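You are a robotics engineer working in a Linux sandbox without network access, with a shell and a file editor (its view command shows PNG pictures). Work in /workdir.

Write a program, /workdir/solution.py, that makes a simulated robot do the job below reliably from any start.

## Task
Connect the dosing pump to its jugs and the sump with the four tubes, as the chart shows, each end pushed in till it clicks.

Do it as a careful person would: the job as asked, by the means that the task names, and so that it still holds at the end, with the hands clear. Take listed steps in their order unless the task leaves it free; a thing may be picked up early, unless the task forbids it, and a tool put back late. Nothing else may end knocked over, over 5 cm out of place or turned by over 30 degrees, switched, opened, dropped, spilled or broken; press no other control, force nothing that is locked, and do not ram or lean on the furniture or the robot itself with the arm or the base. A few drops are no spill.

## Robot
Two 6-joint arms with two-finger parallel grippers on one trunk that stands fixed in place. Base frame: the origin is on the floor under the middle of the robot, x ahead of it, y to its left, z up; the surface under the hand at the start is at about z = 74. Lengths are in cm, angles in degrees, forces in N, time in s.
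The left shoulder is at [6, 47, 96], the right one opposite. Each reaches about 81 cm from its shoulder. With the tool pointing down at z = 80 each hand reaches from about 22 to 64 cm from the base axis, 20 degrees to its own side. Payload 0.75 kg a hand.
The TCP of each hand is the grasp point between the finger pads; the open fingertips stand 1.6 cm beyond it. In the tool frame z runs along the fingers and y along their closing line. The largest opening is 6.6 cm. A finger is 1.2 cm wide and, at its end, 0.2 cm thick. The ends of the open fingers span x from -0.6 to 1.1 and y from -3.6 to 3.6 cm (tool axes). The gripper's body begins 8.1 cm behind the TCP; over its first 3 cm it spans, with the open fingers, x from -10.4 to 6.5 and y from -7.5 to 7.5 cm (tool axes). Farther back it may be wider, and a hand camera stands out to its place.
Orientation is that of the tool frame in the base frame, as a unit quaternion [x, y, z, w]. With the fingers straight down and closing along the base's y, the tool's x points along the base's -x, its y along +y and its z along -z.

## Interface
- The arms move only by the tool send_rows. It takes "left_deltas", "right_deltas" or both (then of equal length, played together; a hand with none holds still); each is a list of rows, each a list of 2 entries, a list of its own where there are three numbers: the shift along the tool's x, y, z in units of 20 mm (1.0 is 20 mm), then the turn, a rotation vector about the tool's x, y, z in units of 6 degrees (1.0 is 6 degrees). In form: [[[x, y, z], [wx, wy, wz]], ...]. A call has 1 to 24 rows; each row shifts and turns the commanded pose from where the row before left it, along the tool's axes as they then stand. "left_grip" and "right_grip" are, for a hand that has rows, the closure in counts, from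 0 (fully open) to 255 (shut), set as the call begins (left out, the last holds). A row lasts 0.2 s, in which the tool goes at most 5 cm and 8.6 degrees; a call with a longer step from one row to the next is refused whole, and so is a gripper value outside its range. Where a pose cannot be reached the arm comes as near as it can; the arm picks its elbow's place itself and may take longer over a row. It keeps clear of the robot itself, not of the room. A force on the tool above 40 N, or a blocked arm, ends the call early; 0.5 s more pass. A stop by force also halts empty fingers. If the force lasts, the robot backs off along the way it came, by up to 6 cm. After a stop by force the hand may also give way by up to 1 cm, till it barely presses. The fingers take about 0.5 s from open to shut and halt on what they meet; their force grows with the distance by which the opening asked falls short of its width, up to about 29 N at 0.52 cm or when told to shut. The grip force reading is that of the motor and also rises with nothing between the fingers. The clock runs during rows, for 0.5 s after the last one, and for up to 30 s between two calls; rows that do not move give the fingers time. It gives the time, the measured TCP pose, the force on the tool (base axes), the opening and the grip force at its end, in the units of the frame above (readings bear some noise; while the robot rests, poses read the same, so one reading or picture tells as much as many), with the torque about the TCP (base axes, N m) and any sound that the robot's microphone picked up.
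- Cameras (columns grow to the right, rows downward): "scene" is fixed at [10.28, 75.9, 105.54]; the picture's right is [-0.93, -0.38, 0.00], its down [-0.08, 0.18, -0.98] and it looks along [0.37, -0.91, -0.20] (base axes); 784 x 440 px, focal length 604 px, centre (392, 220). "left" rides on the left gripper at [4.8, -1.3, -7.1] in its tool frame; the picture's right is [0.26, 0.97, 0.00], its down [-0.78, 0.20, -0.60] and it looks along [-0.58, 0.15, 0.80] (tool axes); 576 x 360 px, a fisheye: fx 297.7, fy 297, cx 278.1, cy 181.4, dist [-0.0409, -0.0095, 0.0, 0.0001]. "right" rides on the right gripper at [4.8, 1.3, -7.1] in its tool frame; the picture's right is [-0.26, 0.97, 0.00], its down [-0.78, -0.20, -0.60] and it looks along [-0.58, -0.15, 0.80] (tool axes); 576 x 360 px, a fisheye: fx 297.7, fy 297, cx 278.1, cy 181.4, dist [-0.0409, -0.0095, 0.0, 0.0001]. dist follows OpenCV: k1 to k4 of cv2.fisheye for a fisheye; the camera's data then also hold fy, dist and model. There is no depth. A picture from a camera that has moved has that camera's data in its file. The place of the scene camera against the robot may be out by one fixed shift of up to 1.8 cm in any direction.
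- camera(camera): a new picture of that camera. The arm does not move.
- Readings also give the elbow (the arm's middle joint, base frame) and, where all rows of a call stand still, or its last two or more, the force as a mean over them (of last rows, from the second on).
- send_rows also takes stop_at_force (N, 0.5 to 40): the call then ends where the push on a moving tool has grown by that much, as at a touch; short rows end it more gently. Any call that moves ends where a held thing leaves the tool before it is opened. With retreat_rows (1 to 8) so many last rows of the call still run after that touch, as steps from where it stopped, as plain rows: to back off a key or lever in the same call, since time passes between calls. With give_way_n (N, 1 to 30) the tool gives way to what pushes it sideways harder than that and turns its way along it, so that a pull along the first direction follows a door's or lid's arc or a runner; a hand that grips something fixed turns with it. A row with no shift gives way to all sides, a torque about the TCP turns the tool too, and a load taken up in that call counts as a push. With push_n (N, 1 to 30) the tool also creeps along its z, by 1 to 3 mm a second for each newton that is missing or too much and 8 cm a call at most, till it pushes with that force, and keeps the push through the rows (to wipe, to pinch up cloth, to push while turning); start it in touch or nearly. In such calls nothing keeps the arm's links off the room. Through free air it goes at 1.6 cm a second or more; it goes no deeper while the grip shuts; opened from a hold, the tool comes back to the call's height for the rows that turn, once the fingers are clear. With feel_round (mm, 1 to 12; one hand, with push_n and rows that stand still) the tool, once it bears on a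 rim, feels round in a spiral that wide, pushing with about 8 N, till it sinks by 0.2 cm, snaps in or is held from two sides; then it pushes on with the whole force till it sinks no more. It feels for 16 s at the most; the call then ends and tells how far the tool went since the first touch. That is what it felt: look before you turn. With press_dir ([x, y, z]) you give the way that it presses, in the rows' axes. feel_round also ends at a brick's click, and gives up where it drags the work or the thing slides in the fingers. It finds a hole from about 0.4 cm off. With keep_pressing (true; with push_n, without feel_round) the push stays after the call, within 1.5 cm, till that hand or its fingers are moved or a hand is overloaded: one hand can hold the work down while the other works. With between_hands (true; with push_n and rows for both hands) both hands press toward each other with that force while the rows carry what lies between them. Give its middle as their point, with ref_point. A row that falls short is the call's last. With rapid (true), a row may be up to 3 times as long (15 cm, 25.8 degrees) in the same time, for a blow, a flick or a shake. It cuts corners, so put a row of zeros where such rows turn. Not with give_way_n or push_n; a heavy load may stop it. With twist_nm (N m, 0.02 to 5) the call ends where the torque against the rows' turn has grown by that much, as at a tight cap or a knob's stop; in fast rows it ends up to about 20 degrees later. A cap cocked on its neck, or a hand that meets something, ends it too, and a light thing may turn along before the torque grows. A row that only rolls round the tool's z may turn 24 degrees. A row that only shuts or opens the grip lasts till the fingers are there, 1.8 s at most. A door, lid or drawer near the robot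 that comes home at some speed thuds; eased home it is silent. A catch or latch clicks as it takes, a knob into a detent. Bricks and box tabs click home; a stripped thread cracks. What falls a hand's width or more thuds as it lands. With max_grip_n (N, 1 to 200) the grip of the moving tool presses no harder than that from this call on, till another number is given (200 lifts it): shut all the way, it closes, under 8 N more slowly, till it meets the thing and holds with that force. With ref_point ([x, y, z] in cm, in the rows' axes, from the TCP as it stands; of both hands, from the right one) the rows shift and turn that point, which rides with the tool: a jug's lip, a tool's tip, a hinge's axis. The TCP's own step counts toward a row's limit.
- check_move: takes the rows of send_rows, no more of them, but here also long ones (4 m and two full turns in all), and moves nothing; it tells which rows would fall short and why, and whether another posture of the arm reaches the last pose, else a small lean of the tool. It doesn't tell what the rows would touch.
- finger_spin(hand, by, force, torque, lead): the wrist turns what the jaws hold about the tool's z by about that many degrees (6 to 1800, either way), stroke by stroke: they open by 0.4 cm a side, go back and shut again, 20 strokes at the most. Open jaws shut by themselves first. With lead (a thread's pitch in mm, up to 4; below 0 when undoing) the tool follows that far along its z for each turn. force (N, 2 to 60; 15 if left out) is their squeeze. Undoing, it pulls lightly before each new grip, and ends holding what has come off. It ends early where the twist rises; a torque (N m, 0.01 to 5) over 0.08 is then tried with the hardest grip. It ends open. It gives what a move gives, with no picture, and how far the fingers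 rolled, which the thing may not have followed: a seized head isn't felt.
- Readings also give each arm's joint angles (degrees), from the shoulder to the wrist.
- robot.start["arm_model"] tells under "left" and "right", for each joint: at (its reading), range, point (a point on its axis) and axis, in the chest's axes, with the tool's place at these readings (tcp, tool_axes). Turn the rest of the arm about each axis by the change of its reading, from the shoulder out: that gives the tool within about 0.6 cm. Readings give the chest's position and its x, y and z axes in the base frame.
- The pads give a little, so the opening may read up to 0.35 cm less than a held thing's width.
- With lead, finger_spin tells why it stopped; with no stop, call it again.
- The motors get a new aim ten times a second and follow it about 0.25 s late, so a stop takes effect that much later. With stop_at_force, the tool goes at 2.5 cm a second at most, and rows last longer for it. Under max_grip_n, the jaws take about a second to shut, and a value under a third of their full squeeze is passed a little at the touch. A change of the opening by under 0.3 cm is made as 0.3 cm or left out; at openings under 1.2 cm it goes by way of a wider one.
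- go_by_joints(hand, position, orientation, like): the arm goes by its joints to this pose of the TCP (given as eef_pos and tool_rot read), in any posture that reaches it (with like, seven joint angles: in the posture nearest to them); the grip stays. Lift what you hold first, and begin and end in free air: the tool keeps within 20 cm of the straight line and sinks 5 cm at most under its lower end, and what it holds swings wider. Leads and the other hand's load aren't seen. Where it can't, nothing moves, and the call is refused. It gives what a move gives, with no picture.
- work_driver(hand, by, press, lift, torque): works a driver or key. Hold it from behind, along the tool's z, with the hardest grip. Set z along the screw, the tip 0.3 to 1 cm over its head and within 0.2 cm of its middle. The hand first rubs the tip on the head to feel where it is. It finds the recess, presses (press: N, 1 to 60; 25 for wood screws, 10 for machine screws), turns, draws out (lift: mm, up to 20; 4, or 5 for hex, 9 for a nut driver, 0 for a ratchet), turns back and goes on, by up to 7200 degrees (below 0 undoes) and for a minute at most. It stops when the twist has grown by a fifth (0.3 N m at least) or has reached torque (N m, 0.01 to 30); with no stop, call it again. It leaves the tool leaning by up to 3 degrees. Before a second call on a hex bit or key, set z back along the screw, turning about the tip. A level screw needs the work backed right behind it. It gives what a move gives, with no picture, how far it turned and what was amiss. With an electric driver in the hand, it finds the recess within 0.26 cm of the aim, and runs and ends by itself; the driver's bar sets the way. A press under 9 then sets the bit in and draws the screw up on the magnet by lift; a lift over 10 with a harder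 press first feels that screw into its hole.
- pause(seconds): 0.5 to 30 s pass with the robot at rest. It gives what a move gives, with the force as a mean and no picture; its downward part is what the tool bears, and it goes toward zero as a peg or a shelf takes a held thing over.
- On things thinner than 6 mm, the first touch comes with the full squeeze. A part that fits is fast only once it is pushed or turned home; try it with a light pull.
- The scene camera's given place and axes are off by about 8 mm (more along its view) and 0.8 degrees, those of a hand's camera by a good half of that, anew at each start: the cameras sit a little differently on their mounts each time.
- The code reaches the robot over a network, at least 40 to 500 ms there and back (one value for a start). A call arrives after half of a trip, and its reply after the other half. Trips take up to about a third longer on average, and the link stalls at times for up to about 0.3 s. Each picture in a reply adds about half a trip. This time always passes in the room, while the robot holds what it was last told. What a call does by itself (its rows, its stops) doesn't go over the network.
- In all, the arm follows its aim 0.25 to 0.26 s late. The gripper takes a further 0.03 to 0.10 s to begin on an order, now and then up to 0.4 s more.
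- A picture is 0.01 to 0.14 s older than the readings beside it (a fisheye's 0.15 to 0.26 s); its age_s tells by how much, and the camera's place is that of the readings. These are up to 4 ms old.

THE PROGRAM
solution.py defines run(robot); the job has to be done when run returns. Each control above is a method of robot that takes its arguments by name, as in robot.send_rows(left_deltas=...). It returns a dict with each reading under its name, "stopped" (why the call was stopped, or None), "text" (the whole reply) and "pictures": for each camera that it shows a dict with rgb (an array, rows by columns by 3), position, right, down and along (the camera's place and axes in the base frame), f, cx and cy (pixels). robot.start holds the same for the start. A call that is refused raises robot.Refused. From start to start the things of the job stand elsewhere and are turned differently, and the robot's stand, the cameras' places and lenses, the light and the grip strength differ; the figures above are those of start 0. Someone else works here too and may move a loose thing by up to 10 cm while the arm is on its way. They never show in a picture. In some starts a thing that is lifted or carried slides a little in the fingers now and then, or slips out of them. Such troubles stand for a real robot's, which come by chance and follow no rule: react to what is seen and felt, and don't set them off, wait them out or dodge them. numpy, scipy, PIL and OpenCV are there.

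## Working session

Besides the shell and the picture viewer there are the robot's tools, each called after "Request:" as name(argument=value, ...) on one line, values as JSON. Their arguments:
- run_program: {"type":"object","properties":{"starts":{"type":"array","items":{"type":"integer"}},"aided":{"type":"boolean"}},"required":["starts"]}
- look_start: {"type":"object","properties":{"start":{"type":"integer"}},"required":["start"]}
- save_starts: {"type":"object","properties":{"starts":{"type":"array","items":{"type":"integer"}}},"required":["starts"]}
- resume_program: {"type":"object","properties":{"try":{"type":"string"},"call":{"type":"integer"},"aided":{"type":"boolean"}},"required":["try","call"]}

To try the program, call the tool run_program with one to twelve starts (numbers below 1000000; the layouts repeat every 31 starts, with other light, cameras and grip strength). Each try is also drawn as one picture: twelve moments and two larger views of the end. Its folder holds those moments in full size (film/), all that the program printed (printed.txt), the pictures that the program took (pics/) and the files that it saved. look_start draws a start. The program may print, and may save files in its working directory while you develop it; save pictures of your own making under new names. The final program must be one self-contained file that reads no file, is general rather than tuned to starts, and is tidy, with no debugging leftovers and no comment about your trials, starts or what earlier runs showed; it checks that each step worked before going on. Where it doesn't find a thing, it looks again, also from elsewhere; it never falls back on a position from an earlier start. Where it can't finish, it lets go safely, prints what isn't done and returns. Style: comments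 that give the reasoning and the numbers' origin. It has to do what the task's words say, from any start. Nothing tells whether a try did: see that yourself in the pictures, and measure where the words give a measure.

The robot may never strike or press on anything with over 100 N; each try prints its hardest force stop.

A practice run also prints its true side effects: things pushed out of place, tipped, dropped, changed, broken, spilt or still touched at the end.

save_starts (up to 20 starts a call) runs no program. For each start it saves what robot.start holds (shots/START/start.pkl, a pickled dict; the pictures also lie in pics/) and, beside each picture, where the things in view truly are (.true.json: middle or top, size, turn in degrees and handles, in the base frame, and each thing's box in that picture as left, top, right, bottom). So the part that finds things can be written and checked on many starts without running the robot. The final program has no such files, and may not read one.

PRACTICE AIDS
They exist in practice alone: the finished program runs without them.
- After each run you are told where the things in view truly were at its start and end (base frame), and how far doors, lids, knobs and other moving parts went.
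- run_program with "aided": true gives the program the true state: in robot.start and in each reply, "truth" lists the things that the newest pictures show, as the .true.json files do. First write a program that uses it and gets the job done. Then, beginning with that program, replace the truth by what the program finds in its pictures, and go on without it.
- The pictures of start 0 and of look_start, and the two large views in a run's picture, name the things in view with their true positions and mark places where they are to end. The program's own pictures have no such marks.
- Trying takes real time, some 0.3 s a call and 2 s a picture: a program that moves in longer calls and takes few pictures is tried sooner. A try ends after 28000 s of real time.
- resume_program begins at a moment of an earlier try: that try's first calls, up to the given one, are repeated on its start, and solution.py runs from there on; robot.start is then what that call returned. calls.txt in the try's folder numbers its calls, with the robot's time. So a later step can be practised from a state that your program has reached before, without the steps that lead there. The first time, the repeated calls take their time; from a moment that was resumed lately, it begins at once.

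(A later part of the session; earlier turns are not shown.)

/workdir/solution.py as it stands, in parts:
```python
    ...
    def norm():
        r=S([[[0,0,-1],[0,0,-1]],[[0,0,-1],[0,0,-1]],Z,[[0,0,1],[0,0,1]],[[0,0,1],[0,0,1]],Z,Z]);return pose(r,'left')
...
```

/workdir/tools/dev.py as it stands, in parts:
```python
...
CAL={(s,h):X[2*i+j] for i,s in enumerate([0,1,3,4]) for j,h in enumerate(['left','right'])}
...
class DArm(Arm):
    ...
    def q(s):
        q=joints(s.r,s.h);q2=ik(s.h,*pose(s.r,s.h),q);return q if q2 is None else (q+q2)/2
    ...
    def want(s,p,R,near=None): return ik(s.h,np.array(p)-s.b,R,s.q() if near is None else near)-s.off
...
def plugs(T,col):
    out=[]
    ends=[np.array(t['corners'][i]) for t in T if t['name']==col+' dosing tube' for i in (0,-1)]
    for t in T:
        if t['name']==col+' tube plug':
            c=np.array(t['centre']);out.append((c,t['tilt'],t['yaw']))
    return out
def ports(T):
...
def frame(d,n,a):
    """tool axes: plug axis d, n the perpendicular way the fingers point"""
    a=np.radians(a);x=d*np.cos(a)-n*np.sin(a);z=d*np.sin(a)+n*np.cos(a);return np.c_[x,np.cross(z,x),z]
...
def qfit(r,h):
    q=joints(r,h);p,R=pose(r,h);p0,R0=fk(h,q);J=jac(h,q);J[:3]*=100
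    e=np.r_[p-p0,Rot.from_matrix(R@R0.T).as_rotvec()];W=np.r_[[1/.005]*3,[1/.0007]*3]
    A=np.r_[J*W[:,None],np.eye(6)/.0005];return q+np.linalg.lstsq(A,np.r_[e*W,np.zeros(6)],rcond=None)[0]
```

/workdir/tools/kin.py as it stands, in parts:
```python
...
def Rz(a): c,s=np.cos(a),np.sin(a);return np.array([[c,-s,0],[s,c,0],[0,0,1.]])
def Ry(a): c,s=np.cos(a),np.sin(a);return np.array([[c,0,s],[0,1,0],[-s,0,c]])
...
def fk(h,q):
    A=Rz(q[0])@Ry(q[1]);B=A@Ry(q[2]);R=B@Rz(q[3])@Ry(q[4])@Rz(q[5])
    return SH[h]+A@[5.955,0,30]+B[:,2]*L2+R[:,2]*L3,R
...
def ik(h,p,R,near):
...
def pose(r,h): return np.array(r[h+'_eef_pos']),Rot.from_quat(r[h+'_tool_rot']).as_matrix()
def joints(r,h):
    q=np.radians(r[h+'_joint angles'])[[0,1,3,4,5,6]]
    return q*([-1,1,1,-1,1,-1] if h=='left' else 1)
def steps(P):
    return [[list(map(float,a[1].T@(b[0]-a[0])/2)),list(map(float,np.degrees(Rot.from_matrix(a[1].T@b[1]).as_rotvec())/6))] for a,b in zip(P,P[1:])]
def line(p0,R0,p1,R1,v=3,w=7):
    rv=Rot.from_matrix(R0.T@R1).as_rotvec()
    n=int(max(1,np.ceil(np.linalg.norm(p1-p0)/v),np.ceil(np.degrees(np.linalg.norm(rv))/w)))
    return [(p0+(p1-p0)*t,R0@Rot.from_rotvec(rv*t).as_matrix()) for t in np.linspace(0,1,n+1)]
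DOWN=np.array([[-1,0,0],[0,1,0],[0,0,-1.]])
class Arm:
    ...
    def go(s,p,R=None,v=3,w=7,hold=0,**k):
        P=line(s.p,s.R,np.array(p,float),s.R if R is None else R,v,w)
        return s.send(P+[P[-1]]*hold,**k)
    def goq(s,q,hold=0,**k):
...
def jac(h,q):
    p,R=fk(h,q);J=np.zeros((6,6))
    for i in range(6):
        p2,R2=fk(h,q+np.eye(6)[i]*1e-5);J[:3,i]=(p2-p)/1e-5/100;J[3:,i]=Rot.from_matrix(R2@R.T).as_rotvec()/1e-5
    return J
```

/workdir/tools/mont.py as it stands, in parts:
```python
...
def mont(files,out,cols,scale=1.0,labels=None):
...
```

Request:
run_program(starts=[0])

```text
start 0: the program ran to its end; ended at 158 s after 65 calls; force stops 0; side effects: none; picture: runs/013_start0/film.png
truly, at the start (base frame, cm): red dosing tube middle [35.8, 4.9, 74.3]; red tube plug middle [29.0, -4.7, 74.8], turned -19.0 degrees; red tube plug middle [33.3, -6.3, 74.8], turned 158.0 degrees; blue dosing tube middle [30.5, 20.3, 74.4]; blue tube plug middle [28.7, 8.7, 74.8], turned -179.0 degrees; blue tube plug middle [33.3, 8.9, 74.8], turned 6.0 degrees; red dosing tube middle [28.1, -34.3, 74.4]; red tube plug middle [26.5, -22.7, 74.8], turned -2.0 degrees; red tube plug middle [31.1, -23.0, 74.8], turned 175.0 degrees; blue dosing tube middle [38.5, -32.1, 74.4]; blue tube plug middle [37.3, -20.5, 74.8], turned 173.0 degrees; blue tube plug middle [41.9, -20.9, 74.8], turned -2.0 degrees; nano sump middle [50.9, -29.0, 79.3], turned -88.0 degrees; twin dosing pump middle [52.0, -5.0, 78.0], turned -85.0 degrees; buffer jug middle [50.6, 12.3, 79.9], turned -107.0 degrees; calcium jug middle [50.6, 24.3, 79.9], turned -91.0 degrees
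truly, at the end (base frame, cm): red dosing tube middle [35.8, 4.9, 74.3]; red tube plug middle [29.0, -4.7, 74.8], turned -19.0 degrees; red tube plug middle [33.3, -6.3, 74.8], turned 158.0 degrees; blue dosing tube middle [30.5, 20.3, 74.4]; blue tube plug middle [28.7, 8.7, 74.8], turned -179.0 degrees; blue tube plug middle [33.3, 8.9, 74.8], turned 6.0 degrees; red dosing tube middle [28.1, -34.3, 74.4]; red tube plug middle [26.5, -22.7, 74.8], turned -2.0 degrees; red tube plug middle [31.1, -23.0, 74.8], turned 175.0 degrees; blue dosing tube middle [38.5, -32.1, 74.4]; blue tube plug middle [37.3, -20.5, 74.8], turned 173.0 degrees; blue tube plug middle [41.9, -20.9, 74.8], turned -2.0 degrees; calcium jug middle [50.6, 24.3, 79.9], turned -91.0 degrees; buffer jug middle [50.6, 12.3, 79.9], turned -107.0 degrees; nano sump middle [50.9, -29.0, 79.3], turned -88.0 degrees; twin dosing pump middle [52.0, -5.0, 78.0], turned -85.0 degrees
 101.97]
8 [14.2, -3.6, 0.0, 119.1, 65.0, 45.8, -84.0] [42.62, 24.29, 101.97]
9 [14.3, -3.6, 0.0, 119.1, 65.1, 45.8, -84.4] [42.64, 24.25, 101.98]
10 [14.3, -3.6, 0.0, 119.1, 65.1, 45.9, -84.4] [42.61, 24.23, 101.99]
11 [14.3, -3.6, 0.0, 119.1, 65.1, 45.9, -84.4] [42.61, 24.23, 101.99]
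12 [14.3, -3.6, 0.0, 119.1, 65.1, 45.9, -84.4] [42.62, 24.22, 102.0]
13 [14.3, -3.6, 0.0, 119.0, 64.6, 45.9, -83.9] [42.59, 24.28, 101.89]
14 [14.3, -3.6, 0.0, 119.0, 64.6, 46.1, -83.9] [42.56, 24.26, 101.9]
15 [14.3, -3.6, 0.0, 119.0, 64.6, 46.1, -83.9] [42.57, 24.26, 101.91]
gbj
0 [-0.39  1.09  0.12  0.43 -0.3  -1.06] [-0.02 -0.16 -0.94] 143.6
1 [-0.28  1.09  0.13  0.44  0.11 -0.25] [-0.09 -0.14 -0.95] 144.3
2 [-0.27  1.08  0.16  0.45  0.12 -0.25] [-0.07 -0.11 -0.96] 145.1
3 [-0.26  1.06  0.2   0.44  0.1  -0.24] [-0.04 -0.09 -0.97] 145.9
4 [-0.26  1.07  0.21  0.43  0.14 -0.25] [-0.02 -0.07 -0.98] 146.6
5 [-0.24  1.04  0.21  0.44  0.23 -0.26] [-0.02 -0.06 -0.96] 147.4
6 [-0.24  1.04  0.21  0.44  0.23 -0.26] [ 0.01 -0.05 -0.96] 148.2
7 [-0.24  1.04  0.23  0.45  0.62 -0.26] [-0.09 -0.08 -0.97] 149.0
8 [-0.24  1.01  0.25  0.46  0.64 -0.24] [-0.07 -0.07 -0.97] 149.7
9 [-0.25  1.04  0.23  0.45  0.77 -0.24] [-0.07 -0.08 -0.97] 150.5
10 [-0.26  1.02  0.26  0.43  0.75 -0.24] [-0.05 -0.07 -0.98] 151.3
11 [-0.25  1.02  0.27  0.41  0.74 -0.26] [-0.02 -0.06 -0.99] 152.0
12 [-0.24  1.    0.29  0.42  0.75 -0.26] [-0.06 -0.06 -0.98] 152.8
13 [-0.25  1.    0.31  0.42  0.76 -0.26] [-0.1  -0.07 -0.99] 153.6
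14 [-0.24  1.    0.32  0.4   0.78 -0.26] [-0.14 -0.09 -0.99] 154.3
15 [-0.23  1.    0.32  0.38  0.79 -0.19] [-0.18 -0.1  -0.99] 155.1
16 [-0.22  1.    0.33  0.39  0.79 -0.19] [-0.21 -0.11 -0.99] 155.9
17 [-0.21  0.99  0.32  0.41  0.77 -0.18] [-0.23 -0.11 -0.99] 156.7
18 [-0.2   0.99  0.33  0.42  0.77 -0.18] [-0.26 -0.11 -0.99] 157.4
19 [-0.21  0.98  0.34  0.41  0.32 -0.18] [-0.15 -0.07 -0.99] 158.2
]
left_wrist_force: [5.0, -1.0, 0.0]
left_moment: [0.0, 0.11, 0.01]
left_grip_width: 1.68
left_finger_force: 0.1
left_joint angles: [13.9, -3.7, 0.0, 119.2, 62.7, 47.0, -85.9]
left_elbow: [9.89, 46.0, 126.27]
right_eef_pos: [29.89, -40.0, 108.0]
right_tool_rot: [0.002, 1.0, 0.003, 0.002]
right_wrist_force: [0.0, 0.1, 0.6]
right_moment: [0.04, -0.01, -0.04]
right_grip_width: 6.6
right_finger_force: 0.0
right_joint angles: [16.2, -21.0, 0.0, 107.5, 0.2, 93.1, 16.3]
right_elbow: [1.0, -48.39, 126.1]
chest position: [0.03, -0.0, 96.0]
chest axes: [[1.0, 0.0, 0.0], [0.0, 1.0, 0.0], [0.0, 0.0, 1.0]]
```

```bash
cd /workdir; head -44 runs/013_start0/printed.txt | cut -c1-130
```

```text
rep [ 0.02  0.05 -0.05 -0.07  0.18 -0.04]
0.0024 0.004 expect 0.46 2.30 [-0.35 -0.04  0.   -0.15 -0.62  2.28]
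-0.0026 -0.007 expect -0.50 -4.03 [ 0.25  0.1  -0.94  0.23  0.42 -4.33]
0.0045 0.009 expect 0.86 5.18 [ 0.01 -0.04  0.87 -0.15  0.03  4.88]
-0.0074 -0.012 expect -1.42 -6.91 [-0.09  0.03 -0.8  -0.34 -0.06 -6.53]
0.011 0.0004 expect 2.11 0.23 [ 0.11 -0.05  1.78  0.27  0.14 -0.5 ]
roll
0 [14.2, -3.7, 0.0, 119.3, 64.9, 46.0, -83.2] [42.49, 24.37, 101.89]
1 [14.2, -3.7, 0.0, 119.3, 64.9, 46.0, -83.2] [42.51, 24.37, 101.89]
2 [14.2, -3.7, 0.0, 119.2, 64.9, 46.0, -83.2] [42.52, 24.36, 101.91]
3 [14.2, -3.7, 0.0, 119.2, 64.9, 46.0, -83.2] [42.53, 24.35, 101.92]
4 [14.2, -3.7, 0.0, 119.2, 64.9, 46.0, -83.3] [42.54, 24.35, 101.93]
5 [14.2, -3.6, 0.0, 119.1, 65.0, 45.8, -84.0] [42.61, 24.31, 101.96]
6 [14.2, -3.6, 0.0, 119.1, 65.0, 45.8, -84.0] [42.61, 24.3, 101.97]
7 [14.2, -3.6, 0.0, 119.1, 65.0, 45.8, -84.0] [42.62, 24.3, 101.97]
8 [14.2, -3.6, 0.0, 119.1, 65.0, 45.8, -84.0] [42.62, 24.29, 101.97]
9 [14.3, -3.6, 0.0, 119.1, 65.1, 45.8, -84.4] [42.64, 24.25, 101.98]
10 [14.3, -3.6, 0.0, 119.1, 65.1, 45.9, -84.4] [42.61, 24.23, 101.99]
11 [14.3, -3.6, 0.0, 119.1, 65.1, 45.9, -84.4] [42.61, 24.23, 101.99]
12 [14.3, -3.6, 0.0, 119.1, 65.1, 45.9, -84.4] [42.62, 24.22, 102.0]
13 [14.3, -3.6, 0.0, 119.0, 64.6, 45.9, -83.9] [42.59, 24.28, 101.89]
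14 [14.3, -3.6, 0.0, 119.0, 64.6, 46.1, -83.9] [42.56, 24.26, 101.9]
15 [14.3, -3.6, 0.0, 119.0, 64.6, 46.1, -83.9] [42.57, 24.26, 101.91]
gbj
0 [-0.39  1.09  0.12  0.43 -0.3  -1.06] [-0.02 -0.16 -0.94] 143.6
1 [-0.28  1.09  0.13  0.44  0.11 -0.25] [-0.09 -0.14 -0.95] 144.3
2 [-0.27  1.08  0.16  0.45  0.12 -0.25] [-0.07 -0.11 -0.96] 145.1
3 [-0.26  1.06  0.2   0.44  0.1  -0.24] [-0.04 -0.09 -0.97] 145.9
4 [-0.26  1.07  0.21  0.43  0.14 -0.25] [-0.02 -0.07 -0.98] 146.6
5 [-0.24  1.04  0.21  0.44  0.23 -0.26] [-0.02 -0.06 -0.96] 147.4
6 [-0.24  1.04  0.21  0.44  0.23 -0.26] [ 0.01 -0.05 -0.96] 148.2
7 [-0.24  1.04  0.23  0.45  0.62 -0.26] [-0.09 -0.08 -0.97] 149.0
8 [-0.24  1.01  0.25  0.46  0.64 -0.24] [-0.07 -0.07 -0.97] 149.7
9 [-0.25  1.04  0.23  0.45  0.77 -0.24] [-0.07 -0.08 -0.97] 150.5
10 [-0.26  1.02  0.26  0.43  0.75 -0.24] [-0.05 -0.07 -0.98] 151.3
11 [-0.25  1.02  0.27  0.41  0.74 -0.26] [-0.02 -0.06 -0.99] 152.0
12 [-0.24  1.    0.29  0.42  0.75 -0.26] [-0.06 -0.06 -0.98] 152.8
13 [-0.25  1.    0.31  0.42  0.76 -0.26] [-0.1  -0.07 -0.99] 153.6
14 [-0.24  1.    0.32  0.4   0.78 -0.26] [-0.14 -0.09 -0.99] 154.3
15 [-0.23  1.    0.32  0.38  0.79 -0.19] [-0.18 -0.1  -0.99] 155.1
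16 [-0.22  1.    0.33  0.39  0.79 -0.19] [-0.21 -0.11 -0.99] 155.9
17 [-0.21  0.99  0.32  0.41  0.77 -0.18] [-0.23 -0.11 -0.99] 156.7
18 [-0.2   0.99  0.33  0.42  0.77 -0.18] [-0.26 -0.11 -0.99] 157.4
19 [-0.21  0.98  0.34  0.41  0.32 -0.18] [-0.15 -0.07 -0.99] 158.2
```

```bash
cd /workdir; cat > tools/t7.py <<'EOF'
import sys;sys.path.insert(0,'tools')
from dev import *
x=CAL[0,'left'];off=np.radians(x[:6]);b=x[18:]
Ri=frame(np.array([0,0,-1.]),Rz(-1.2)@[1,0,0],38);p=np.array([42,24,102.])
q0=ik('left',p-b,Ri,np.radians([-14,-3,119,-63,47,86]))-off
print(np.degrees(q0))
def mats(R):
    M=np.round(R,2);z=M[:,2]/np.linalg.norm(M[:,2]);y=M[:,1]-z*(z@M[:,1]);y/=np.linalg.norm(y);return np.c_[np.cross(y,z),y,z]
def mats2(R):
    u,_,v=np.linalg.svd(np.round(R,2));return u@v
for k in range(12):
    c=q0+np.radians([0,0,0,0,.1*k,0]);P,R=fk('left',c)
    o=[]
    for R2 in [Rot.from_quat(np.round(Rot.from_matrix(R).as_quat(),2)).as_matrix(),mats(R),mats2(R),Rot.from_euler('xyz',np.round(Rot.from_matrix(R).as_euler('xyz',degrees=True)),degrees=True).as_matrix()]:
        o.append(np.degrees(ik('left',P,R2,q0)-q0)[3:])
    print(k,*o)
EOF
python3 tools/t7.py
```

```text
[-13.68  -4.69 118.88 -63.16  46.72  86.04]
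0 [-0.59  0.16  0.28] [-0.12  0.32  0.27] [0.12 0.16 0.03] [ 0.36  0.03 -0.31]
1 [-0.04  0.73  0.69] [-0.12  0.28  0.26] [0.12 0.12 0.02] [ 0.35 -0.   -0.33]
2 [-0.05  0.7   0.68] [-0.13  0.25  0.24] [ 0.11  0.09 -0.  ] [ 0.35 -0.04 -0.35]
3 [-0.05  0.66  0.66] [-0.13  0.21 -0.06] [ 0.09  0.4  -0.09] [ 0.34 -0.07 -0.36]
4 [-0.06  0.63  0.65] [-0.14  0.18 -0.08] [ 0.08  0.36 -0.1 ] [ 0.34 -0.11 -0.38]
5 [-0.07  0.59  0.63] [-0.14  0.15 -0.09] [ 0.08  0.33 -0.12] [ 0.25  1.19 -0.1 ]
6 [-0.07  0.56  0.61] [0.14 0.82 0.  ] [ 0.2   0.94 -0.02] [ 0.24  1.16 -0.12]
7 [-0.08  0.53  0.6 ] [ 0.13  0.79 -0.01] [ 0.2   0.9  -0.03] [ 0.24  1.13 -0.14]
8 [-0.08  0.49  0.58] [ 0.13  0.75 -0.03] [ 0.19  0.87 -0.05] [ 0.23  1.09 -0.15]
9 [-0.09  0.46  0.57] [ 0.13  0.72 -0.05] [ 0.19  0.83 -0.07] [ 0.23  1.06 -0.17]
10 [-0.09  0.42  0.55] [ 0.12  0.68 -0.06] [ 0.18  0.8  -0.08] [ 0.22  1.02 -0.18]
11 [-1.1   1.5   1.27] [ 0.12  0.65 -0.08] [ 0.18  0.77 -0.1 ] [ 0.22  0.99 -0.2 ]
```

```bash
cd /workdir; cat > solution.py <<'EOF'
import sys,pickle;sys.path.insert(0,'/workdir/tools')
from dev import *
def run(robot):
    L,R=DArm(robot,'left',0),DArm(robot,'right',0)
    R.go([30,-40,108],DOWN)
    A=L;dn=np.array([0,0,-1.]);out=[]
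    Ri=frame(dn,Rz(-1.2)@[1,0,0],38);p=np.array([45,24,98.])
    q0=A.want(p,Ri);A.goq(q0,grip=190);P,Rm=fk('left',q0)
    r=robot.go_by_joints(hand='left',position=list(map(float,P)),orientation=list(map(float,Rot.from_matrix(Rm).as_quat())))
    Z=[[0,0,0],[0,0,0]]
    for d in [[0,0,-.15]]*24+[[0,0,.15]]*16+[[.15,0,0]]*12+[[-.15,0,0]]*12:
        u=np.round(Rm.T@d,2);P=P+Rm@u
        r=robot.send_rows(left_deltas=[[list(u/2),[0,0,0]],Z]);c=ik('left',P,Rm,joints(r,'left'));q=joints(r,'left')
        out.append((c,r['left_eef_pos'],r['left_tool_rot'],r['left_joint angles'],r['left_wrist_force'],r['left_moment']))
        print(np.round(np.degrees(q),1),np.degrees(c-q),np.array(r['left_eef_pos'])-P)
    pickle.dump(out,open('o.pkl','wb'))
EOF
```

```text
(no output)
```

Request:
run_program(starts=[0])

```text
start 0: the program ran to its end; ended at 69 s after 67 calls; force stops 0; side effects: none; picture: runs/014_start0/film.png
truly, at the start (base frame, cm): red dosing tube middle [35.8, 4.9, 74.3]; red tube plug middle [29.0, -4.7, 74.8], turned -19.0 degrees; red tube plug middle [33.3, -6.3, 74.8], turned 158.0 degrees; blue dosing tube middle [30.5, 20.3, 74.4]; blue tube plug middle [28.7, 8.7, 74.8], turned -179.0 degrees; blue tube plug middle [33.3, 8.9, 74.8], turned 6.0 degrees; red dosing tube middle [28.1, -34.3, 74.4]; red tube plug middle [26.5, -22.7, 74.8], turned -2.0 degrees; red tube plug middle [31.1, -23.0, 74.8], turned 175.0 degrees; blue dosing tube middle [38.5, -32.1, 74.4]; blue tube plug middle [37.3, -20.5, 74.8], turned 173.0 degrees; blue tube plug middle [41.9, -20.9, 74.8], turned -2.0 degrees; nano sump middle [50.9, -29.0, 79.3], turned -88.0 degrees; twin dosing pump middle [52.0, -5.0, 78.0], turned -85.0 degrees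; buffer jug middle [50.6, 12.3, 79.9], turned -107.0 degrees; calcium jug middle [50.6, 24.3, 79.9], turned -91.0 degrees
truly, at the end (base frame, cm): red dosing tube middle [35.8, 4.9, 74.3]; red tube plug middle [29.0, -4.7, 74.8], turned -19.0 degrees; red tube plug middle [33.3, -6.3, 74.8], turned 158.0 degrees; blue dosing tube middle [30.5, 20.3, 74.4]; blue tube plug middle [28.7, 8.7, 74.8], turned -179.0 degrees; blue tube plug middle [33.3, 8.9, 74.8], turned 6.0 degrees; red dosing tube middle [28.1, -34.3, 74.4]; red tube plug middle [26.5, -22.7, 74.8], turned -2.0 degrees; red tube plug middle [31.1, -23.0, 74.8], turned 175.0 degrees; blue dosing tube middle [38.5, -32.1, 74.4]; blue tube plug middle [37.3, -20.5, 74.8], turned 173.0 degrees; blue tube plug middle [41.9, -20.9, 74.8], turned -2.0 degrees; calcium jug middle [50.6, 24.3, 79.9], turned -91.0 degrees; buffer jug middle [50.6, 12.3, 79.9], turned -107.0 degrees; twin dosing pump middle [52.0, -5.0, 78.0], turned -85.0 degrees; tubing chart middle [73.5, 5.6, 87.3], turned -91.0 degrees
65]
[-12.5   6.8 118.9 -70.5  43.6  98.4] [ 0.08 -1.47 -0.84 -0.64  0.13 -0.09] [-0.43  0.15 -1.69]
[-12.5   6.5 118.8 -70.2  43.7  97.9] [ 0.08 -1.34 -0.86 -0.66  0.13  0.02] [-0.46  0.14 -1.64]
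[-12.5   6.5 118.5 -70.1  43.7  97.9] [ 0.13 -1.1  -0.88 -0.66  0.19 -0.08] [-0.45  0.13 -1.48]
[-12.5   6.5 118.1 -70.   43.8  97.7] [ 0.18 -0.87 -0.81 -0.66  0.16  0.02] [-0.48  0.08 -1.27]
[-12.5   6.5 117.8 -70.   43.8  97.7] [ 0.22 -0.63 -0.83 -0.56  0.23 -0.08] [-0.51  0.06 -1.11]
[-12.5   6.5 117.6 -70.   43.8  97.7] [ 0.27 -0.39 -0.95 -0.46  0.29 -0.18] [-0.49  0.03 -0.99]
[-12.4   6.7 117.2 -69.8  44.   97.5] [ 0.22 -0.36 -0.88 -0.56  0.16 -0.08] [-0.53  0.01 -0.92]
[-12.4   7.  116.8 -69.7  44.   97.4] [ 0.26 -0.42 -0.81 -0.56  0.23 -0.09] [-0.48 -0.03 -0.9 ]
[-12.4   7.1 116.6 -69.6  44.1  97.3] [ 0.31 -0.29 -0.93 -0.56  0.19 -0.09] [-0.54 -0.03 -0.88]
[-12.3   7.3 116.4 -69.6  44.2  97.3] [ 0.25 -0.25 -1.06 -0.46  0.16 -0.2 ] [-0.6   0.01 -0.93]
[-12.3   7.6 116.1 -69.6  44.2  97.3] [ 0.3  -0.32 -1.09 -0.36  0.23 -0.31] [-0.6  -0.02 -0.95]
[-12.1   7.7 115.7 -69.5  44.4  97. ] [ 0.14 -0.18 -1.02 -0.36  0.1  -0.12] [-0.57  0.03 -0.86]
[-12.1   8.  115.6 -69.5  44.4  97. ] [ 0.19 -0.25 -1.25 -0.26  0.16 -0.23] [-0.65  0.02 -0.94]
[-12.1   8.2 115.1 -69.4  44.5  96.8] [ 0.23 -0.22 -1.09 -0.25  0.13 -0.14] [-0.58 -0.02 -0.88]
[-12.1   8.2 115.  -69.3  44.4  96.8] [ 0.19 -0.45 -0.65 -0.46  0.16 -0.03] [-0.41 -0.03 -0.87]
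[-12.1   8.2 115.  -69.5  44.5  96.8] [ 0.14 -0.68 -0.32 -0.36 -0.    0.08] [-0.25 -0.03 -0.85]
[-12.1   8.2 115.2 -69.5  44.4  96.8] [ 0.1  -0.92 -0.19 -0.46  0.03  0.19] [-0.13 -0.01 -0.91]
[-12.1   8.2 115.4 -69.5  44.3  96.8] [ 0.05 -1.15 -0.06 -0.56  0.06  0.3 ] [-0.08  0.02 -1.04]
[-12.1   8.2 115.7 -69.7  44.3  96.8] [ 0.01 -1.39 -0.03 -0.46 -0.01  0.41] [-0.07  0.04 -1.16]
[-12.1   8.  116.1 -69.8  44.2  96.9] [-0.04 -1.42 -0.11 -0.46  0.03  0.41] [-0.07  0.1  -1.24]
[-12.1   7.9 116.4 -70.   44.1  97.1] [-0.08 -1.56 -0.08 -0.36  0.06  0.32] [-0.01  0.12 -1.31]
[-12.1   7.7 116.6 -70.   44.1  97.1] [-0.13 -1.59  0.05 -0.46 -0.01  0.42] [ 0.07  0.14 -1.25]
[-12.1   7.3 116.9 -70.   44.   97.1] [-0.18 -1.43  0.07 -0.56  0.03  0.52] [ 0.08  0.16 -1.18]
[-12.1   7.1 117.2 -70.1  44.   97.1] [-0.22 -1.47  0.09 -0.56 -0.04  0.62] [ 0.05  0.21 -1.22]
[-12.1   6.8 117.6 -70.1  44.   97.1] [-0.27 -1.4   0.02 -0.66 -0.11  0.72] [ 0.01  0.23 -1.17]
[-12.1   6.6 118.  -70.2  43.9  97.4] [-0.32 -1.44 -0.06 -0.66 -0.07  0.52] [ 0.05  0.26 -1.18]
```

```bash
cd /workdir; head -48 runs/014_start0/printed.txt | cut -c1-130
```

```text
[-12.4   4.7 117.1 -68.1  44.4  94.9] [ 0.01 -0.64 -0.06 -0.81  0.14  0.33] [-0.06  0.1  -0.65]
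[-12.4   4.7 117.1 -68.3  44.4  95. ] [ 0.01 -0.49  0.07 -0.88  0.03  0.61] [-0.05  0.08 -0.49]
[-12.4   4.8 117.2 -68.6  44.3  95.4] [ 0.   -0.43  0.1  -0.86  0.03  0.59] [-0.04  0.05 -0.42]
[-12.4   4.9 117.4 -68.9  44.1  95.8] [-0.   -0.38  0.03 -0.83  0.13  0.58] [-0.04  0.08 -0.44]
[-12.4   5.  117.6 -69.2  44.   96.2] [-0.01 -0.32 -0.04 -0.81  0.12  0.56] [-0.06  0.1  -0.39]
[-12.4   5.2 117.6 -69.5  44.   96.6] [-0.01 -0.36  0.09 -0.79  0.02  0.55] [-0.05  0.07 -0.41]
[-12.4   5.3 117.8 -69.7  43.9  96.8] [-0.01 -0.3   0.01 -0.87  0.02  0.73] [-0.06  0.09 -0.37]
[-12.4   5.4 117.8 -69.9  43.8  97.1] [-0.02 -0.24  0.14 -0.96  0.03  0.82] [-0.05  0.08 -0.34]
[-12.4   5.6 117.9 -70.2  43.7  97.6] [-0.02 -0.27  0.16 -0.94  0.03  0.71] [-0.02  0.08 -0.32]
[-12.4   5.7 118.1 -70.5  43.6  98. ] [-0.02 -0.21  0.08 -0.92  0.03  0.71] [-0.05  0.09 -0.3 ]
[-12.4   5.9 118.2 -70.7  43.6  98.4] [-0.03 -0.24  0.1  -1.01 -0.06  0.7 ] [-0.04  0.07 -0.33]
[-12.4   6.1 118.4 -71.1  43.5  98.9] [-0.03 -0.27  0.02 -0.9  -0.05  0.59] [-0.14  0.06 -0.34]
[-12.4   6.2 118.6 -71.5  43.3  99.3] [-0.04 -0.21 -0.06 -0.79  0.06  0.59] [-0.08  0.09 -0.34]
[-12.4   6.3 118.8 -71.8  43.2  99.7] [-0.04 -0.14 -0.14 -0.78  0.07  0.58] [-0.09  0.1  -0.35]
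[-12.4   6.7 118.8 -72.   43.1 100. ] [-0.04 -0.36 -0.03 -0.87  0.08  0.68] [-0.07  0.1  -0.45]
[-12.4   6.9 118.8 -72.3  43.  100.4] [-0.05 -0.39  0.09 -0.87  0.09  0.68] [-0.04  0.1  -0.43]
[-12.4   6.9 119.  -72.6  42.9 100.8] [-0.05 -0.22 -0.   -0.86  0.11  0.68] [-0.08  0.12 -0.34]
[-12.4   7.2 119.1 -72.9  42.9 101.3] [-0.06 -0.34  0.01 -0.86  0.02  0.58] [-0.06  0.1  -0.35]
[-12.4   7.2 119.2 -73.2  42.7 101.5] [-0.06 -0.17  0.02 -0.85  0.14  0.78] [-0.03  0.12 -0.33]
[-12.4   7.5 119.3 -73.5  42.6 102. ] [-0.06 -0.29  0.03 -0.85  0.16  0.69] [-0.02  0.1  -0.33]
[-12.5   7.7 119.4 -73.8  42.5 102.4] [ 0.03 -0.31  0.03 -0.85  0.18  0.69] [-0.    0.12 -0.37]
[-12.5   7.8 119.5 -74.1  42.4 102.7] [ 0.03 -0.23  0.04 -0.85  0.2   0.8 ] [-0.02  0.09 -0.32]
[-12.5   7.9 119.8 -74.5  42.3 103.3] [ 0.02 -0.15 -0.16 -0.75  0.23  0.6 ] [-0.09  0.13 -0.36]
[-12.5   8.2 119.8 -74.9  42.2 103.8] [ 0.02 -0.26 -0.06 -0.66  0.25  0.51] [-0.05  0.1  -0.4 ]
[-12.5   8.2 119.8 -74.8  42.2 103.8] [ 0.02 -0.45 -0.16 -0.45  0.33  0.1 ] [-0.06  0.1  -0.58]
[-12.5   8.2 119.8 -74.5  42.3 103.7] [ 0.03 -0.63 -0.26 -0.45  0.3  -0.2 ] [-0.13  0.15 -0.79]
[-12.5   8.2 119.8 -74.2  42.4 103.4] [ 0.03 -0.81 -0.37 -0.45  0.28 -0.31] [-0.2   0.15 -0.98]
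[-12.5   8.2 119.8 -73.8  42.5 102.8] [ 0.04 -0.99 -0.47 -0.55  0.26 -0.11] [-0.25  0.16 -1.18]
[-12.5   8.2 119.8 -73.6  42.6 102.6] [ 0.04 -1.17 -0.58 -0.45  0.24 -0.32] [-0.3   0.16 -1.33]
[-12.5   8.2 119.8 -73.1  42.7 101.9] [ 0.04 -1.34 -0.69 -0.66  0.22 -0.02] [-0.39  0.18 -1.55]
[-12.5   8.  119.8 -72.9  42.7 101.5] [ 0.05 -1.32 -0.8  -0.56  0.31 -0.02] [-0.43  0.18 -1.54]
[-12.5   7.9 119.7 -72.5  42.9 101. ] [ 0.05 -1.39 -0.81 -0.67  0.19  0.08] [-0.47  0.17 -1.65]
[-12.5   7.8 119.6 -72.3  42.9 100.8] [ 0.06 -1.46 -0.83 -0.57  0.28 -0.12] [-0.42  0.17 -1.71]
[-12.5   7.6 119.4 -72.   43.  100.3] [ 0.06 -1.44 -0.74 -0.58  0.27 -0.02] [-0.39  0.16 -1.67]
[-12.5   7.5 119.4 -71.9  43.  100.1] [ 0.06 -1.51 -0.86 -0.39  0.36 -0.21] [-0.4   0.16 -1.7 ]
[-12.5   7.2 119.3 -71.4  43.1  99.4] [ 0.07 -1.37 -0.88 -0.6   0.35  0.09] [-0.42  0.17 -1.67]
[-12.5   7.  119.2 -71.1  43.3  98.9] [ 0.07 -1.34 -0.9  -0.61  0.24  0.2 ] [-0.43  0.17 -1.67]
[-12.5   6.9 118.9 -70.7  43.4  98.5] [ 0.08 -1.41 -0.72 -0.72  0.23  0.21] [-0.38  0.14 -1.65]
[-12.5   6.8 118.9 -70.5  43.6  98.4] [ 0.08 -1.47 -0.84 -0.64  0.13 -0.09] [-0.43  0.15 -1.69]
[-12.5   6.5 118.8 -70.2  43.7  97.9] [ 0.08 -1.34 -0.86 -0.66  0.13  0.02] [-0.46  0.14 -1.64]
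[-12.5   6.5 118.5 -70.1  43.7  97.9] [ 0.13 -1.1  -0.88 -0.66  0.19 -0.08] [-0.45  0.13 -1.48]
[-12.5   6.5 118.1 -70.   43.8  97.7] [ 0.18 -0.87 -0.81 -0.66  0.16  0.02] [-0.48  0.08 -1.27]
[-12.5   6.5 117.8 -70.   43.8  97.7] [ 0.22 -0.63 -0.83 -0.56  0.23 -0.08] [-0.51  0.06 -1.11]
[-12.5   6.5 117.6 -70.   43.8  97.7] [ 0.27 -0.39 -0.95 -0.46  0.29 -0.18] [-0.49  0.03 -0.99]
[-12.4   6.7 117.2 -69.8  44.   97.5] [ 0.22 -0.36 -0.88 -0.56  0.16 -0.08] [-0.53  0.01 -0.92]
[-12.4   7.  116.8 -69.7  44.   97.4] [ 0.26 -0.42 -0.81 -0.56  0.23 -0.09] [-0.48 -0.03 -0.9 ]
[-12.4   7.1 116.6 -69.6  44.1  97.3] [ 0.31 -0.29 -0.93 -0.56  0.19 -0.09] [-0.54 -0.03 -0.88]
[-12.3   7.3 116.4 -69.6  44.2  97.3] [ 0.25 -0.25 -1.06 -0.46  0.16 -0.2 ] [-0.6   0.01 -0.93]
```

```bash
cd /workdir; cat > tools/t7.py <<'EOF'
import sys;sys.path.insert(0,'tools')
from dev import *
O=pickle.load(open('runs/014_start0/o.pkl','rb'))
E=[];T=[]
for c,p,rot,ja,F,M in O:
    r={'left_eef_pos':p,'left_tool_rot':rot,'left_joint angles':ja};q=qfit(r,'left')
    E.append(c-q);T.append(-jac('left',q).T@np.r_[F,M])
E=np.array(E);T=np.array(T)
for j in range(6):
    a=np.polyfit(E[:,j],T[:,j],1);print(j,a,np.std(T[:,j]-np.polyval(a,E[:,j])),np.corrcoef(E[:,j],T[:,j])[0,1],np.degrees(np.ptp(E[:,j])))
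for run,sl in [('009',slice(-22,-4)),('010',slice(0,None))]:
  try:
    L,P=pickle.load(open(f'runs/{run}_start0/data.pkl','rb'))
  except Exception as e: continue
  L=L[sl];E=np.array([l[1]-l[2] for l in L]);T=np.array([-jac('left',l[2]).T@np.r_[l[3],l[4]] for l in L])
  for j in range(6):
    a=np.polyfit(E[:,j],T[:,j],1);print(j,a,np.std(T[:,j]-np.polyval(a,E[:,j])),np.corrcoef(E[:,j],T[:,j])[0,1],np.degrees(np.ptp(E[:,j])))
EOF
python3 tools/t7.py; cat runs/010_start0/printed.txt | cut -c1-200
```

```text
0 [248.52  -0.26] 0.3546191056357395 0.8300674095987673 0.6197360302017829
1 [105.55   1.36] 0.660612228058574 0.8147519845309812 1.4136197500807317
2 [180.23   1.28] 0.4376773203869415 0.951032941288556 1.3649014494716691
3 [-62.92  -0.66] 0.3482115306363737 -0.5154486029679705 0.7469378410737851
4 [-73.73   0.25] 0.5380641268318793 -0.26754100360837874 0.476603802871666
5 [ 5.94 -0.04] 0.028855635697120893 0.7870396994330079 1.1249683027717776
0 [86.52 -0.32] 0.2984747110612169 0.7615281024656151 0.8046476076474699
1 [216.77   1.76] 0.5664237651591961 0.9816555685851555 2.615550163579711
2 [179.97   0.03] 0.34589307167347316 0.9160512091569465 0.8425333574431919
3 [36.36 -0.38] 0.25271110529170754 0.6772840410713357 1.1519269415300093
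4 [104.68   1.23] 0.2697847592266867 0.9704379565667361 1.8326166718911407
5 [13.81  0.06] 0.03879585346595324 0.8781055580786018 1.2738678462971753
(0, 0, -8) [ 0.3  -1.48  0.4   0.1   2.39 -0.71] [-0.1  -0.15  0.4 ] [-15.08, 9.06, 31.1] [-0.12, 0.08, 0.02]
!! stopped in row 5 (left hand): the force on the tool passed its limit at 43 N (the readings are from after the stop); the commanded pose is now the measured one []
(0, 0, -16) [ 0.56 -2.17 -0.26 -0.47  3.4  -0.44] [ 0.12 -0.04  0.43] [-12.7, 7.77, 37.85] [0.06, -0.01, 0.06]
(0, 0, -24) [ 0.5  -2.96 -0.63 -1.11  4.19 -0.45] [ 0.11 -0.01  0.43] [2.28, 0.04, 7.76] [-0.1, -0.19, 0.03]
(8, 0, -24) [-0.09 -2.38  0.54 -0.95  3.51 -0.2 ] [1.09 0.62 0.43] [-2.97, -0.29, 3.76] [-0.1, 0.06, -0.02]
(-8, 0, -24) [ 2.4  -3.77 -1.86 -2.92  3.93  0.25] [-0.08  0.39  0.42] [11.33, 3.23, 11.99] [0.14, -0.21, 0.25]
(0, 8, -24) [-1.79 -3.19 -0.08 -0.28  5.26 -0.19] [-0.04  0.45  0.38] [-5.63, -5.93, 20.0] [-0.01, 0.13, -0.05]
(0, -8, -24) [ 3.48 -3.23 -0.08 -1.39  3.01  0.33] [-0.34 -0.04  0.42] [-2.1, 13.56, 13.01] [0.23, 0.02, -0.14]
(0, 0, -24) [ 0.47 -3.09 -0.21 -0.37  4.4   0.11] [-0.33 -0.08  0.41] [-5.04, 3.3, 16.86] [0.09, 0.06, -0.15]
(0, 0, -12) [ 0.44 -2.01  0.4  -0.92  3.37 -0.23] [-0.03 -0.16  0.59] [-1.87, 0.67, 0.0] [0.13, 0.04, -0.03]
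(0, 0, 0) [ 0.47 -1.45  0.49 -0.55  3.35 -0.58] [ 0.68 -0.51  1.35] [-1.14, 0.38, -3.89] [0.1, 0.07, 0.0]
!! None ['left hand out of reach, approached as far as the arm can: row 8 (row 8: joint 4 at its end (1 is at the shoulder); short by 0.2 cm and 6.0 degrees)']
!! None ['left hand out of reach, approached as far as the arm can: row 2 (row 2: joint 4 at its end (1 is at the shoulder); short by 1.8 cm and 1.0 degrees)']
(0, 0, -8) [ 23.33 -27.1   12.01 -97.07  57.55 155.97] [0.79 0.33 9.49] [1.08, -0.26, 2.19] [-0.09, -0.1, 0.02]
(0, 0, -16) [ 24.12 -27.18  11.77 -95.43  55.84 156.04] [0.62 0.86 8.9 ] [0.17, -0.31, 2.46] [-0.07, -0.06, 0.02]
(0, 0, -24) [ 25.16 -26.94  11.72 -95.38  54.44 157.08] [0.44 1.66 8.12] [1.21, 0.18, 3.22] [-0.02, 0.07, 0.01]
(8, 0, -24) [ 22.69 -26.48  11.82 -97.92  55.58 156.97] [0.68 0.77 8.45] [-3.93, 1.04, 1.6] [0.04, 0.1, -0.02]
!! None ['left hand out of reach, approached as far as the arm can: row 4 (row 4: joint 4 at its end (1 is at the shoulder); short by 0.5 cm and 1.0 degrees)']
Traceback (most recent call last):
  File "solution.py", line 14, in run
    print(F,A.err(),A.true()[0]-p,A.r['left_mean force'],A.r['left_moment'])
                                  ~~~^^^^^^^^^^^^^^^^^^^
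KeyError: 'left_mean force'
```

```bash
cd /workdir; cat > tools/arm.py <<'EOF'
import numpy as np
from kin import *
def unit(v): return v/np.linalg.norm(v,axis=-1,keepdims=True)
WIDTH=np.radians([.55,1.15,.9,.35,.25,.8])
STIFF=np.array([90,215,180,50,100,10.])
def jacp(h,q,pt):
    p,R=fk(h,q);J=jac(h,q);r=R@pt/100
    return np.r_[J[:3]+np.cross(J[3:].T,r).T,J[3:]]
class Arm2:
    def __init__(s,robot,h,off=np.zeros(6),b=np.zeros(3)):
        s.robot=robot;s.h=h;s.off=off;s.b=b;s.read(robot.start);s.sync();s.mid=np.radians([0,-.5,-.3,0,-.3,0])
    def sync(s): s.p,s.R=pose(s.r,s.h);s.c=s.q.copy()
    def read(s,r):
        s.r=r;h=s.h;q=joints(r,h);p,R=pose(r,h);p0,R0=fk(h,q);J=jac(h,q);J[:3]*=100
        e=np.r_[p-p0,Rot.from_matrix(R@R0.T).as_rotvec()];W=np.r_[[1/.005]*3,[1/.0007]*3]
        s.q=q+np.linalg.lstsq(np.r_[J*W[:,None],np.eye(6)/.0005],np.r_[e*W,np.zeros(6)],rcond=None)[0]
        s.F=np.array(r.get(h+'_mean force',r[h+'_wrist_force']));s.w=r[h+'_grip_width']
    def true(s,pt=np.zeros(3),q=None):
        p,R=fk(s.h,(s.q if q is None else q)+s.off);return p+s.b+R@pt,R
    def want(s,p,R,pt=np.zeros(3),near=None): return ik(s.h,p-R@pt-s.b,R,s.q if near is None else near)-s.off
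    def send(s,P,grip=None,learn=True,**k):
        q0=s.q;c0=s.c;s.text=''
        for i in range(0,len(P),24):
            rows=[]
            for p,R in P[i:i+24]:
                u=np.round(s.R.T@(p-s.p),2);rows.append([(u/2).tolist(),(np.degrees(Rot.from_matrix(s.R.T@R).as_rotvec())/6).tolist()])
                s.p=s.p+s.R@u;s.R=R
            a={s.h+'_deltas':rows}
            if grip is not None: a[s.h+'_grip']=int(grip)
            s.read(s.robot.send_rows(**a,**k));s.text+=s.r['text']
            if s.r['stopped'] or 'out of reach' in s.r['text']:
                print('!!',s.r['stopped'],[l for l in s.r['text'].split('\n') if 'reach' in l]);s.sync();return False
        s.c=ik(s.h,s.p,s.R,s.q);e=s.c-s.q;d=s.q-q0
        if learn:
            seen=e-np.sign(d)*WIDTH/2
            s.mid=np.where(abs(d)>.002,s.mid+(seen-s.mid)*np.where(abs(d)>.02,1,.6),s.mid)
            s.mid=np.clip(s.mid,e-WIDTH/2-.001,e+WIDTH/2+.001)
        return True
    def goq(s,c,hold=1,v=3.6,**k):
        n=1;c0=s.c
        while True:
            P=[fk(s.h,c0+(c-c0)*t) for t in np.linspace(0,1,n+1)];a=np.array(steps(P))
            if np.linalg.norm(a[:,0],axis=1).max()<v/2 and np.linalg.norm(a[:,1],axis=1).max()<1.3 and np.abs(c-c0).max()/n<0.2: break
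            n+=1
        return s.send(P[1:]+P[-1:]*hold,**k)
    def aim(s,q): d=q-s.q;return q+s.mid+np.clip(d/.003,-1,1)*WIDTH/2
    def to(s,p,R,pt=np.zeros(3),v=3,hold=1,**k):
        P=line(s.p,s.R,*fk(s.h,s.aim(s.want(p,R,pt))),v);return s.send(P[1:]+P[-1:]*hold,**k)
    def nudge(s,target,pt,v=.6,**k):
        J=jacp(s.h,s.q,pt)[:3]*100;qd=s.q.copy();best=None
        def command(qd):
            c=s.c.copy();d=(qd-s.q)[:3];c[:3]=(qd+s.mid)[:3]+np.clip(d/.0006,-1,1)*WIDTH[:3]/2*np.where(abs(d)>.0006,1,.6)
            p,R=fk(s.h,c);p=p+(s.R-R)[:,2]*L3;c=ik(s.h,p,s.R,c)
            return p,np.clip(s.q,c-s.mid-WIDTH/2,c-s.mid+WIDTH/2)
        Jw=jacp(s.h,s.q,np.array([0,0,-L3]))[:3,:3]*100
        qp=s.q
        for i in range(8):
            qd[:3]+=np.linalg.solve(Jw,target-s.true(pt,qp)[0])*(1 if i<3 else .5)
            p,qp=command(qd);e=np.linalg.norm((target-s.true(pt,qp)[0])*[1,1,.5])
            if best is None or e<best[0]: best=e,p
        P=line(s.p,s.R,best[1],s.R,v);return s.send(P[1:]+P[-1:],**k)
    def load(s,pt):
        """force at pt that the joints bear beyond their friction band"""
        e=s.c-s.q-s.mid;t=(e-np.clip(e,-WIDTH/2,WIDTH/2))*STIFF;J=jacp(s.h,s.q,pt)[:3].T
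        return np.linalg.lstsq(J,t,rcond=None)[0]
def frame(d,n,a):
    a=np.radians(a);x=d*np.cos(a)-n*np.sin(a);z=d*np.sin(a)+n*np.cos(a);return np.c_[x,np.cross(z,x),z]
EOF
cat > tools/dev2.py <<'EOF'
import pickle,numpy as np
from arm import *
from dev import CAL,plugs,ports
PICS=[]
def mk(robot,h,start):
    x=CAL[start,h];return Arm2(robot,h,np.radians(x[:6]),x[18:])
def shot(A,tag='',cam=None):
    cam=cam or A.h;c=A.robot.camera(camera=cam)
    PICS.append(dict(h=cam,tag=tag,pic=c['pictures'][cam],q=A.q.copy(),r={k:v for k,v in A.r.items() if k not in('pictures','text','truth','arm_model')},truth=c.get('truth')));pickle.dump(([],PICS),open('data.pkl','wb'));return c.get('truth')
def extra(A): return ' | '.join(l for l in A.text.split('\n') if l and not any(l.startswith(k) for k in ('left','right','chest','clock')))
GP=np.array([0.02,0,1.0]);dn=np.array([0,0,-1.])
EOF
cat > solution.py <<'EOF'
import sys,pickle;sys.path.insert(0,'/workdir/tools')
from dev2 import *
def run(robot):
    L,R=mk(robot,'left',0),mk(robot,'right',0)
    P=ports(robot.start['truth'])
    R.to(np.array([25,-35,100.]),Rz(np.pi/2)@Ry(-.6)@DOWN,grip=0)
    A=L;a=40
    c=np.array([29,-4.7,74.75]);d=unit(c-[29.7,-2.9,74.75]);gp=c-.15*d
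    Rp=frame(d,dn,a)
    A.goq(A.want(gp+[0,0,8],Rp,GP,np.radians([-60,30,60,0,60,-150])),grip=130)
    A.to(gp+[0,0,3],Rp,GP)
    for z in (1.5,.6,0,0): A.nudge(gp+[0,0,z],GP);print(A.true(GP)[0]-gp)
    shot(A,'pre');A.send([(A.p,A.R)]*4,grip=255);shot(A,'grip')
    A.to(gp+[0,0,12],Rp,GP);shot(A,'held')
    A.to(gp+[0,10,30],Rp,GP)
    Ri=frame(dn,Rz(-1.7)@[1,0,0],a)
    A.to(np.array([33,12,108.]),Ri,GP);A.to(np.array([33,12,96.]),Ri,GP);A.to(np.array([33,16,89.]),Ri,GP)
    tip=GP+np.array([np.cos(np.radians(a)),0,np.sin(np.radians(a))])*2.25
    port=P['cal']
    A.to(port+[-8,0,4],Ri,tip);A.to(port+[0,0,4],Ri,tip,v=2)
    def rep(tag,pic=True):
        s=''
        if pic: s=[(c-port,t) for c,t,y in plugs(shot(A,tag),'red') if c[2]>80]
        print(tag,A.true(tip)[0]-port,np.degrees(Rot.from_matrix(A.true()[1]@Ri.T).as_rotvec()),np.degrees(A.c-A.q-A.mid),A.F,A.load(tip),s,extra(A))
    for z in (3,2,1.4,.9,.5,.25): A.nudge(port+[0,0,z],tip);rep(z,z in (2,.9,.25))
    for z in (0,-.25,-.5,-.75):
        A.nudge(port+[0,0,z],tip,learn=False);rep(z)
        if A.true(tip)[0][2]-port[2]>z+.3: break
    pickle.dump({k:getattr(A,k) for k in ('p','R','c','mid')},open('state.pkl','wb'))
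EOF
```

```text
(no output)
```

Request:
run_program(starts=[0], aided=true)

```text
start 0: the program ran to its end; ended at 41 s after 32 calls; force stops 0; side effects: dose a jug plug is still touched; picture: runs/015_start0/film.png
truly, at the start (base frame, cm): red dosing tube middle [35.8, 4.9, 74.3]; red tube plug middle [29.0, -4.7, 74.8], turned -19.0 degrees; red tube plug middle [33.3, -6.3, 74.8], turned 158.0 degrees; blue dosing tube middle [30.5, 20.3, 74.4]; blue tube plug middle [28.7, 8.7, 74.8], turned -179.0 degrees; blue tube plug middle [33.3, 8.9, 74.8], turned 6.0 degrees; red dosing tube middle [28.1, -34.3, 74.4]; red tube plug middle [26.5, -22.7, 74.8], turned -2.0 degrees; red tube plug middle [31.1, -23.0, 74.8], turned 175.0 degrees; blue dosing tube middle [38.5, -32.1, 74.4]; blue tube plug middle [37.3, -20.5, 74.8], turned 173.0 degrees; blue tube plug middle [41.9, -20.9, 74.8], turned -2.0 degrees; nano sump middle [50.9, -29.0, 79.3], turned -88.0 degrees; twin dosing pump middle [52.0, -5.0, 78.0], turned -85.0 degrees; buffer jug middle [50.6, 12.3, 79.9], turned -107.0 degrees; calcium jug middle [50.6, 24.3, 79.9], turned -91.0 degrees
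truly, at the end (base frame, cm): red dosing tube middle [48.1, 13.0, 85.8]; red tube plug middle [47.5, 24.4, 86.5], turned 82.0 degrees; red tube plug middle [36.7, 6.8, 75.4], turned -166.0 degrees; blue dosing tube middle [30.5, 20.3, 74.4]; blue tube plug middle [28.7, 8.7, 74.8], turned -179.0 degrees; blue tube plug middle [33.3, 8.9, 74.8], turned 3.0 degrees; red dosing tube middle [28.1, -34.3, 74.4]; red tube plug middle [26.5, -22.7, 74.8], turned -2.0 degrees; red tube plug middle [31.1, -23.0, 74.8], turned 175.0 degrees; blue dosing tube middle [38.5, -32.1, 74.4]; blue tube plug middle [37.3, -20.5, 74.8], turned 173.0 degrees; blue tube plug middle [41.9, -20.9, 74.8], turned -2.0 degrees; calcium jug middle [50.5, 24.3, 79.9], turned -92.0 degrees; buffer jug middle [50.6, 12.3, 79.9], turned -107.0 degrees; twin dosing pump middle [52.0, -5.0, 78.0], turned -85.0 degrees; tubing chart middle [73.5, 5.6, 87.3], turned -91.0 degrees
[-0.1  -0.02  1.42]
[-0.09 -0.07  0.62]
[-0.05 -0.12 -0.  ]
[-0.    0.05 -0.13]
3 [ 0.01 -0.05  2.99] [-0.22 -0.29  0.54] [-0.25  0.56  0.45 -0.17 -0.12  0.4 ] [1.3 0.5 2.4] [0. 0. 0.]  
2 [ 0.01 -0.07  1.95] [-0.09  0.29  0.04] [ 0.33  0.58 -0.42 -0.07  0.18  0.32] [-5.6  0.8  1.7] [-0.15  0.25  0.12] [(array([-0.2 ,  0.05,  3.8 ]), 1)] 
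1.4 [ 0.05 -0.01  1.42] [-0.04 -0.68 -0.12] [ 0.33  0.63  0.41 -0.23  0.04  0.4 ] [ 0.5 -0.9  3.5] [ 0.26 -0.01 -0.42]  
0.9 [-0.   -0.02  0.92] [-0.07 -0.6  -0.28] [ 0.33  0.59  0.48 -0.23 -0.13  0.44] [0.5 0.1 2.4] [-0.07  0.2  -0.09] [(array([-0.2 ,  0.15,  2.8 ]), 1)] 
0.5 [ 0.03 -0.05  0.59] [-0.19 -0.7  -0.16] [ 0.32  0.63  0.43 -0.14 -0.09  0.41] [ 0.4 -0.4  2.7] [ 0.2   0.02 -0.39]  
0.25 [ 0.04 -0.06  0.25] [-0.2  -0.67 -0.19] [ 0.33  0.55  0.51 -0.17 -0.12  0.43] [ 0.3 -0.3  2.2] [-0.35  0.38  0.04] [(array([-0.2 ,  0.15,  2.1 ]), 1)] 
0 [ 0.03 -0.11  0.21] [-0.47 -0.74 -0.08] [ 0.33  0.75  0.46  0.08 -0.19  0.44] [0.1 0.5 3.6] [ 0.78 -0.32 -1.48] [(array([-0.2 ,  0.05,  2.1 ]), 1)] 
-0.25 [ 0.12 -0.14  0.12] [-0.69 -0.99 -0.08] [ 0.32  0.89  0.57  0.24 -0.25  0.36] [ 1.2 -0.5  5.3] [ 0.73 -0.36 -2.59] [(array([-0.1 ,  0.05,  2.  ]), 1)]
```

```bash
cd /workdir; cat > tools/crop.py <<'EOF'
import pickle,sys,cv2
sys.path.insert(0,'/workdir/tools');from mont import mont
L,D=pickle.load(open(f'/workdir/runs/{sys.argv[1]}/data.pkl','rb'))
I=eval(sys.argv[2]);x0,y0,x1,y1=eval(sys.argv[3])
mont([D[i]['pic']['rgb'][y0:y1,x0:x1,::-1].copy() for i in I],'/workdir/v/a.png',int(sys.argv[4]),float(sys.argv[5]),[f"{i} {D[i]['tag']}" for i in I])
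EOF
python3 tools/crop.py 015_start0 "range(8)" "(230,50,370,250)" 4 2.8
```

```text
(no output)
```

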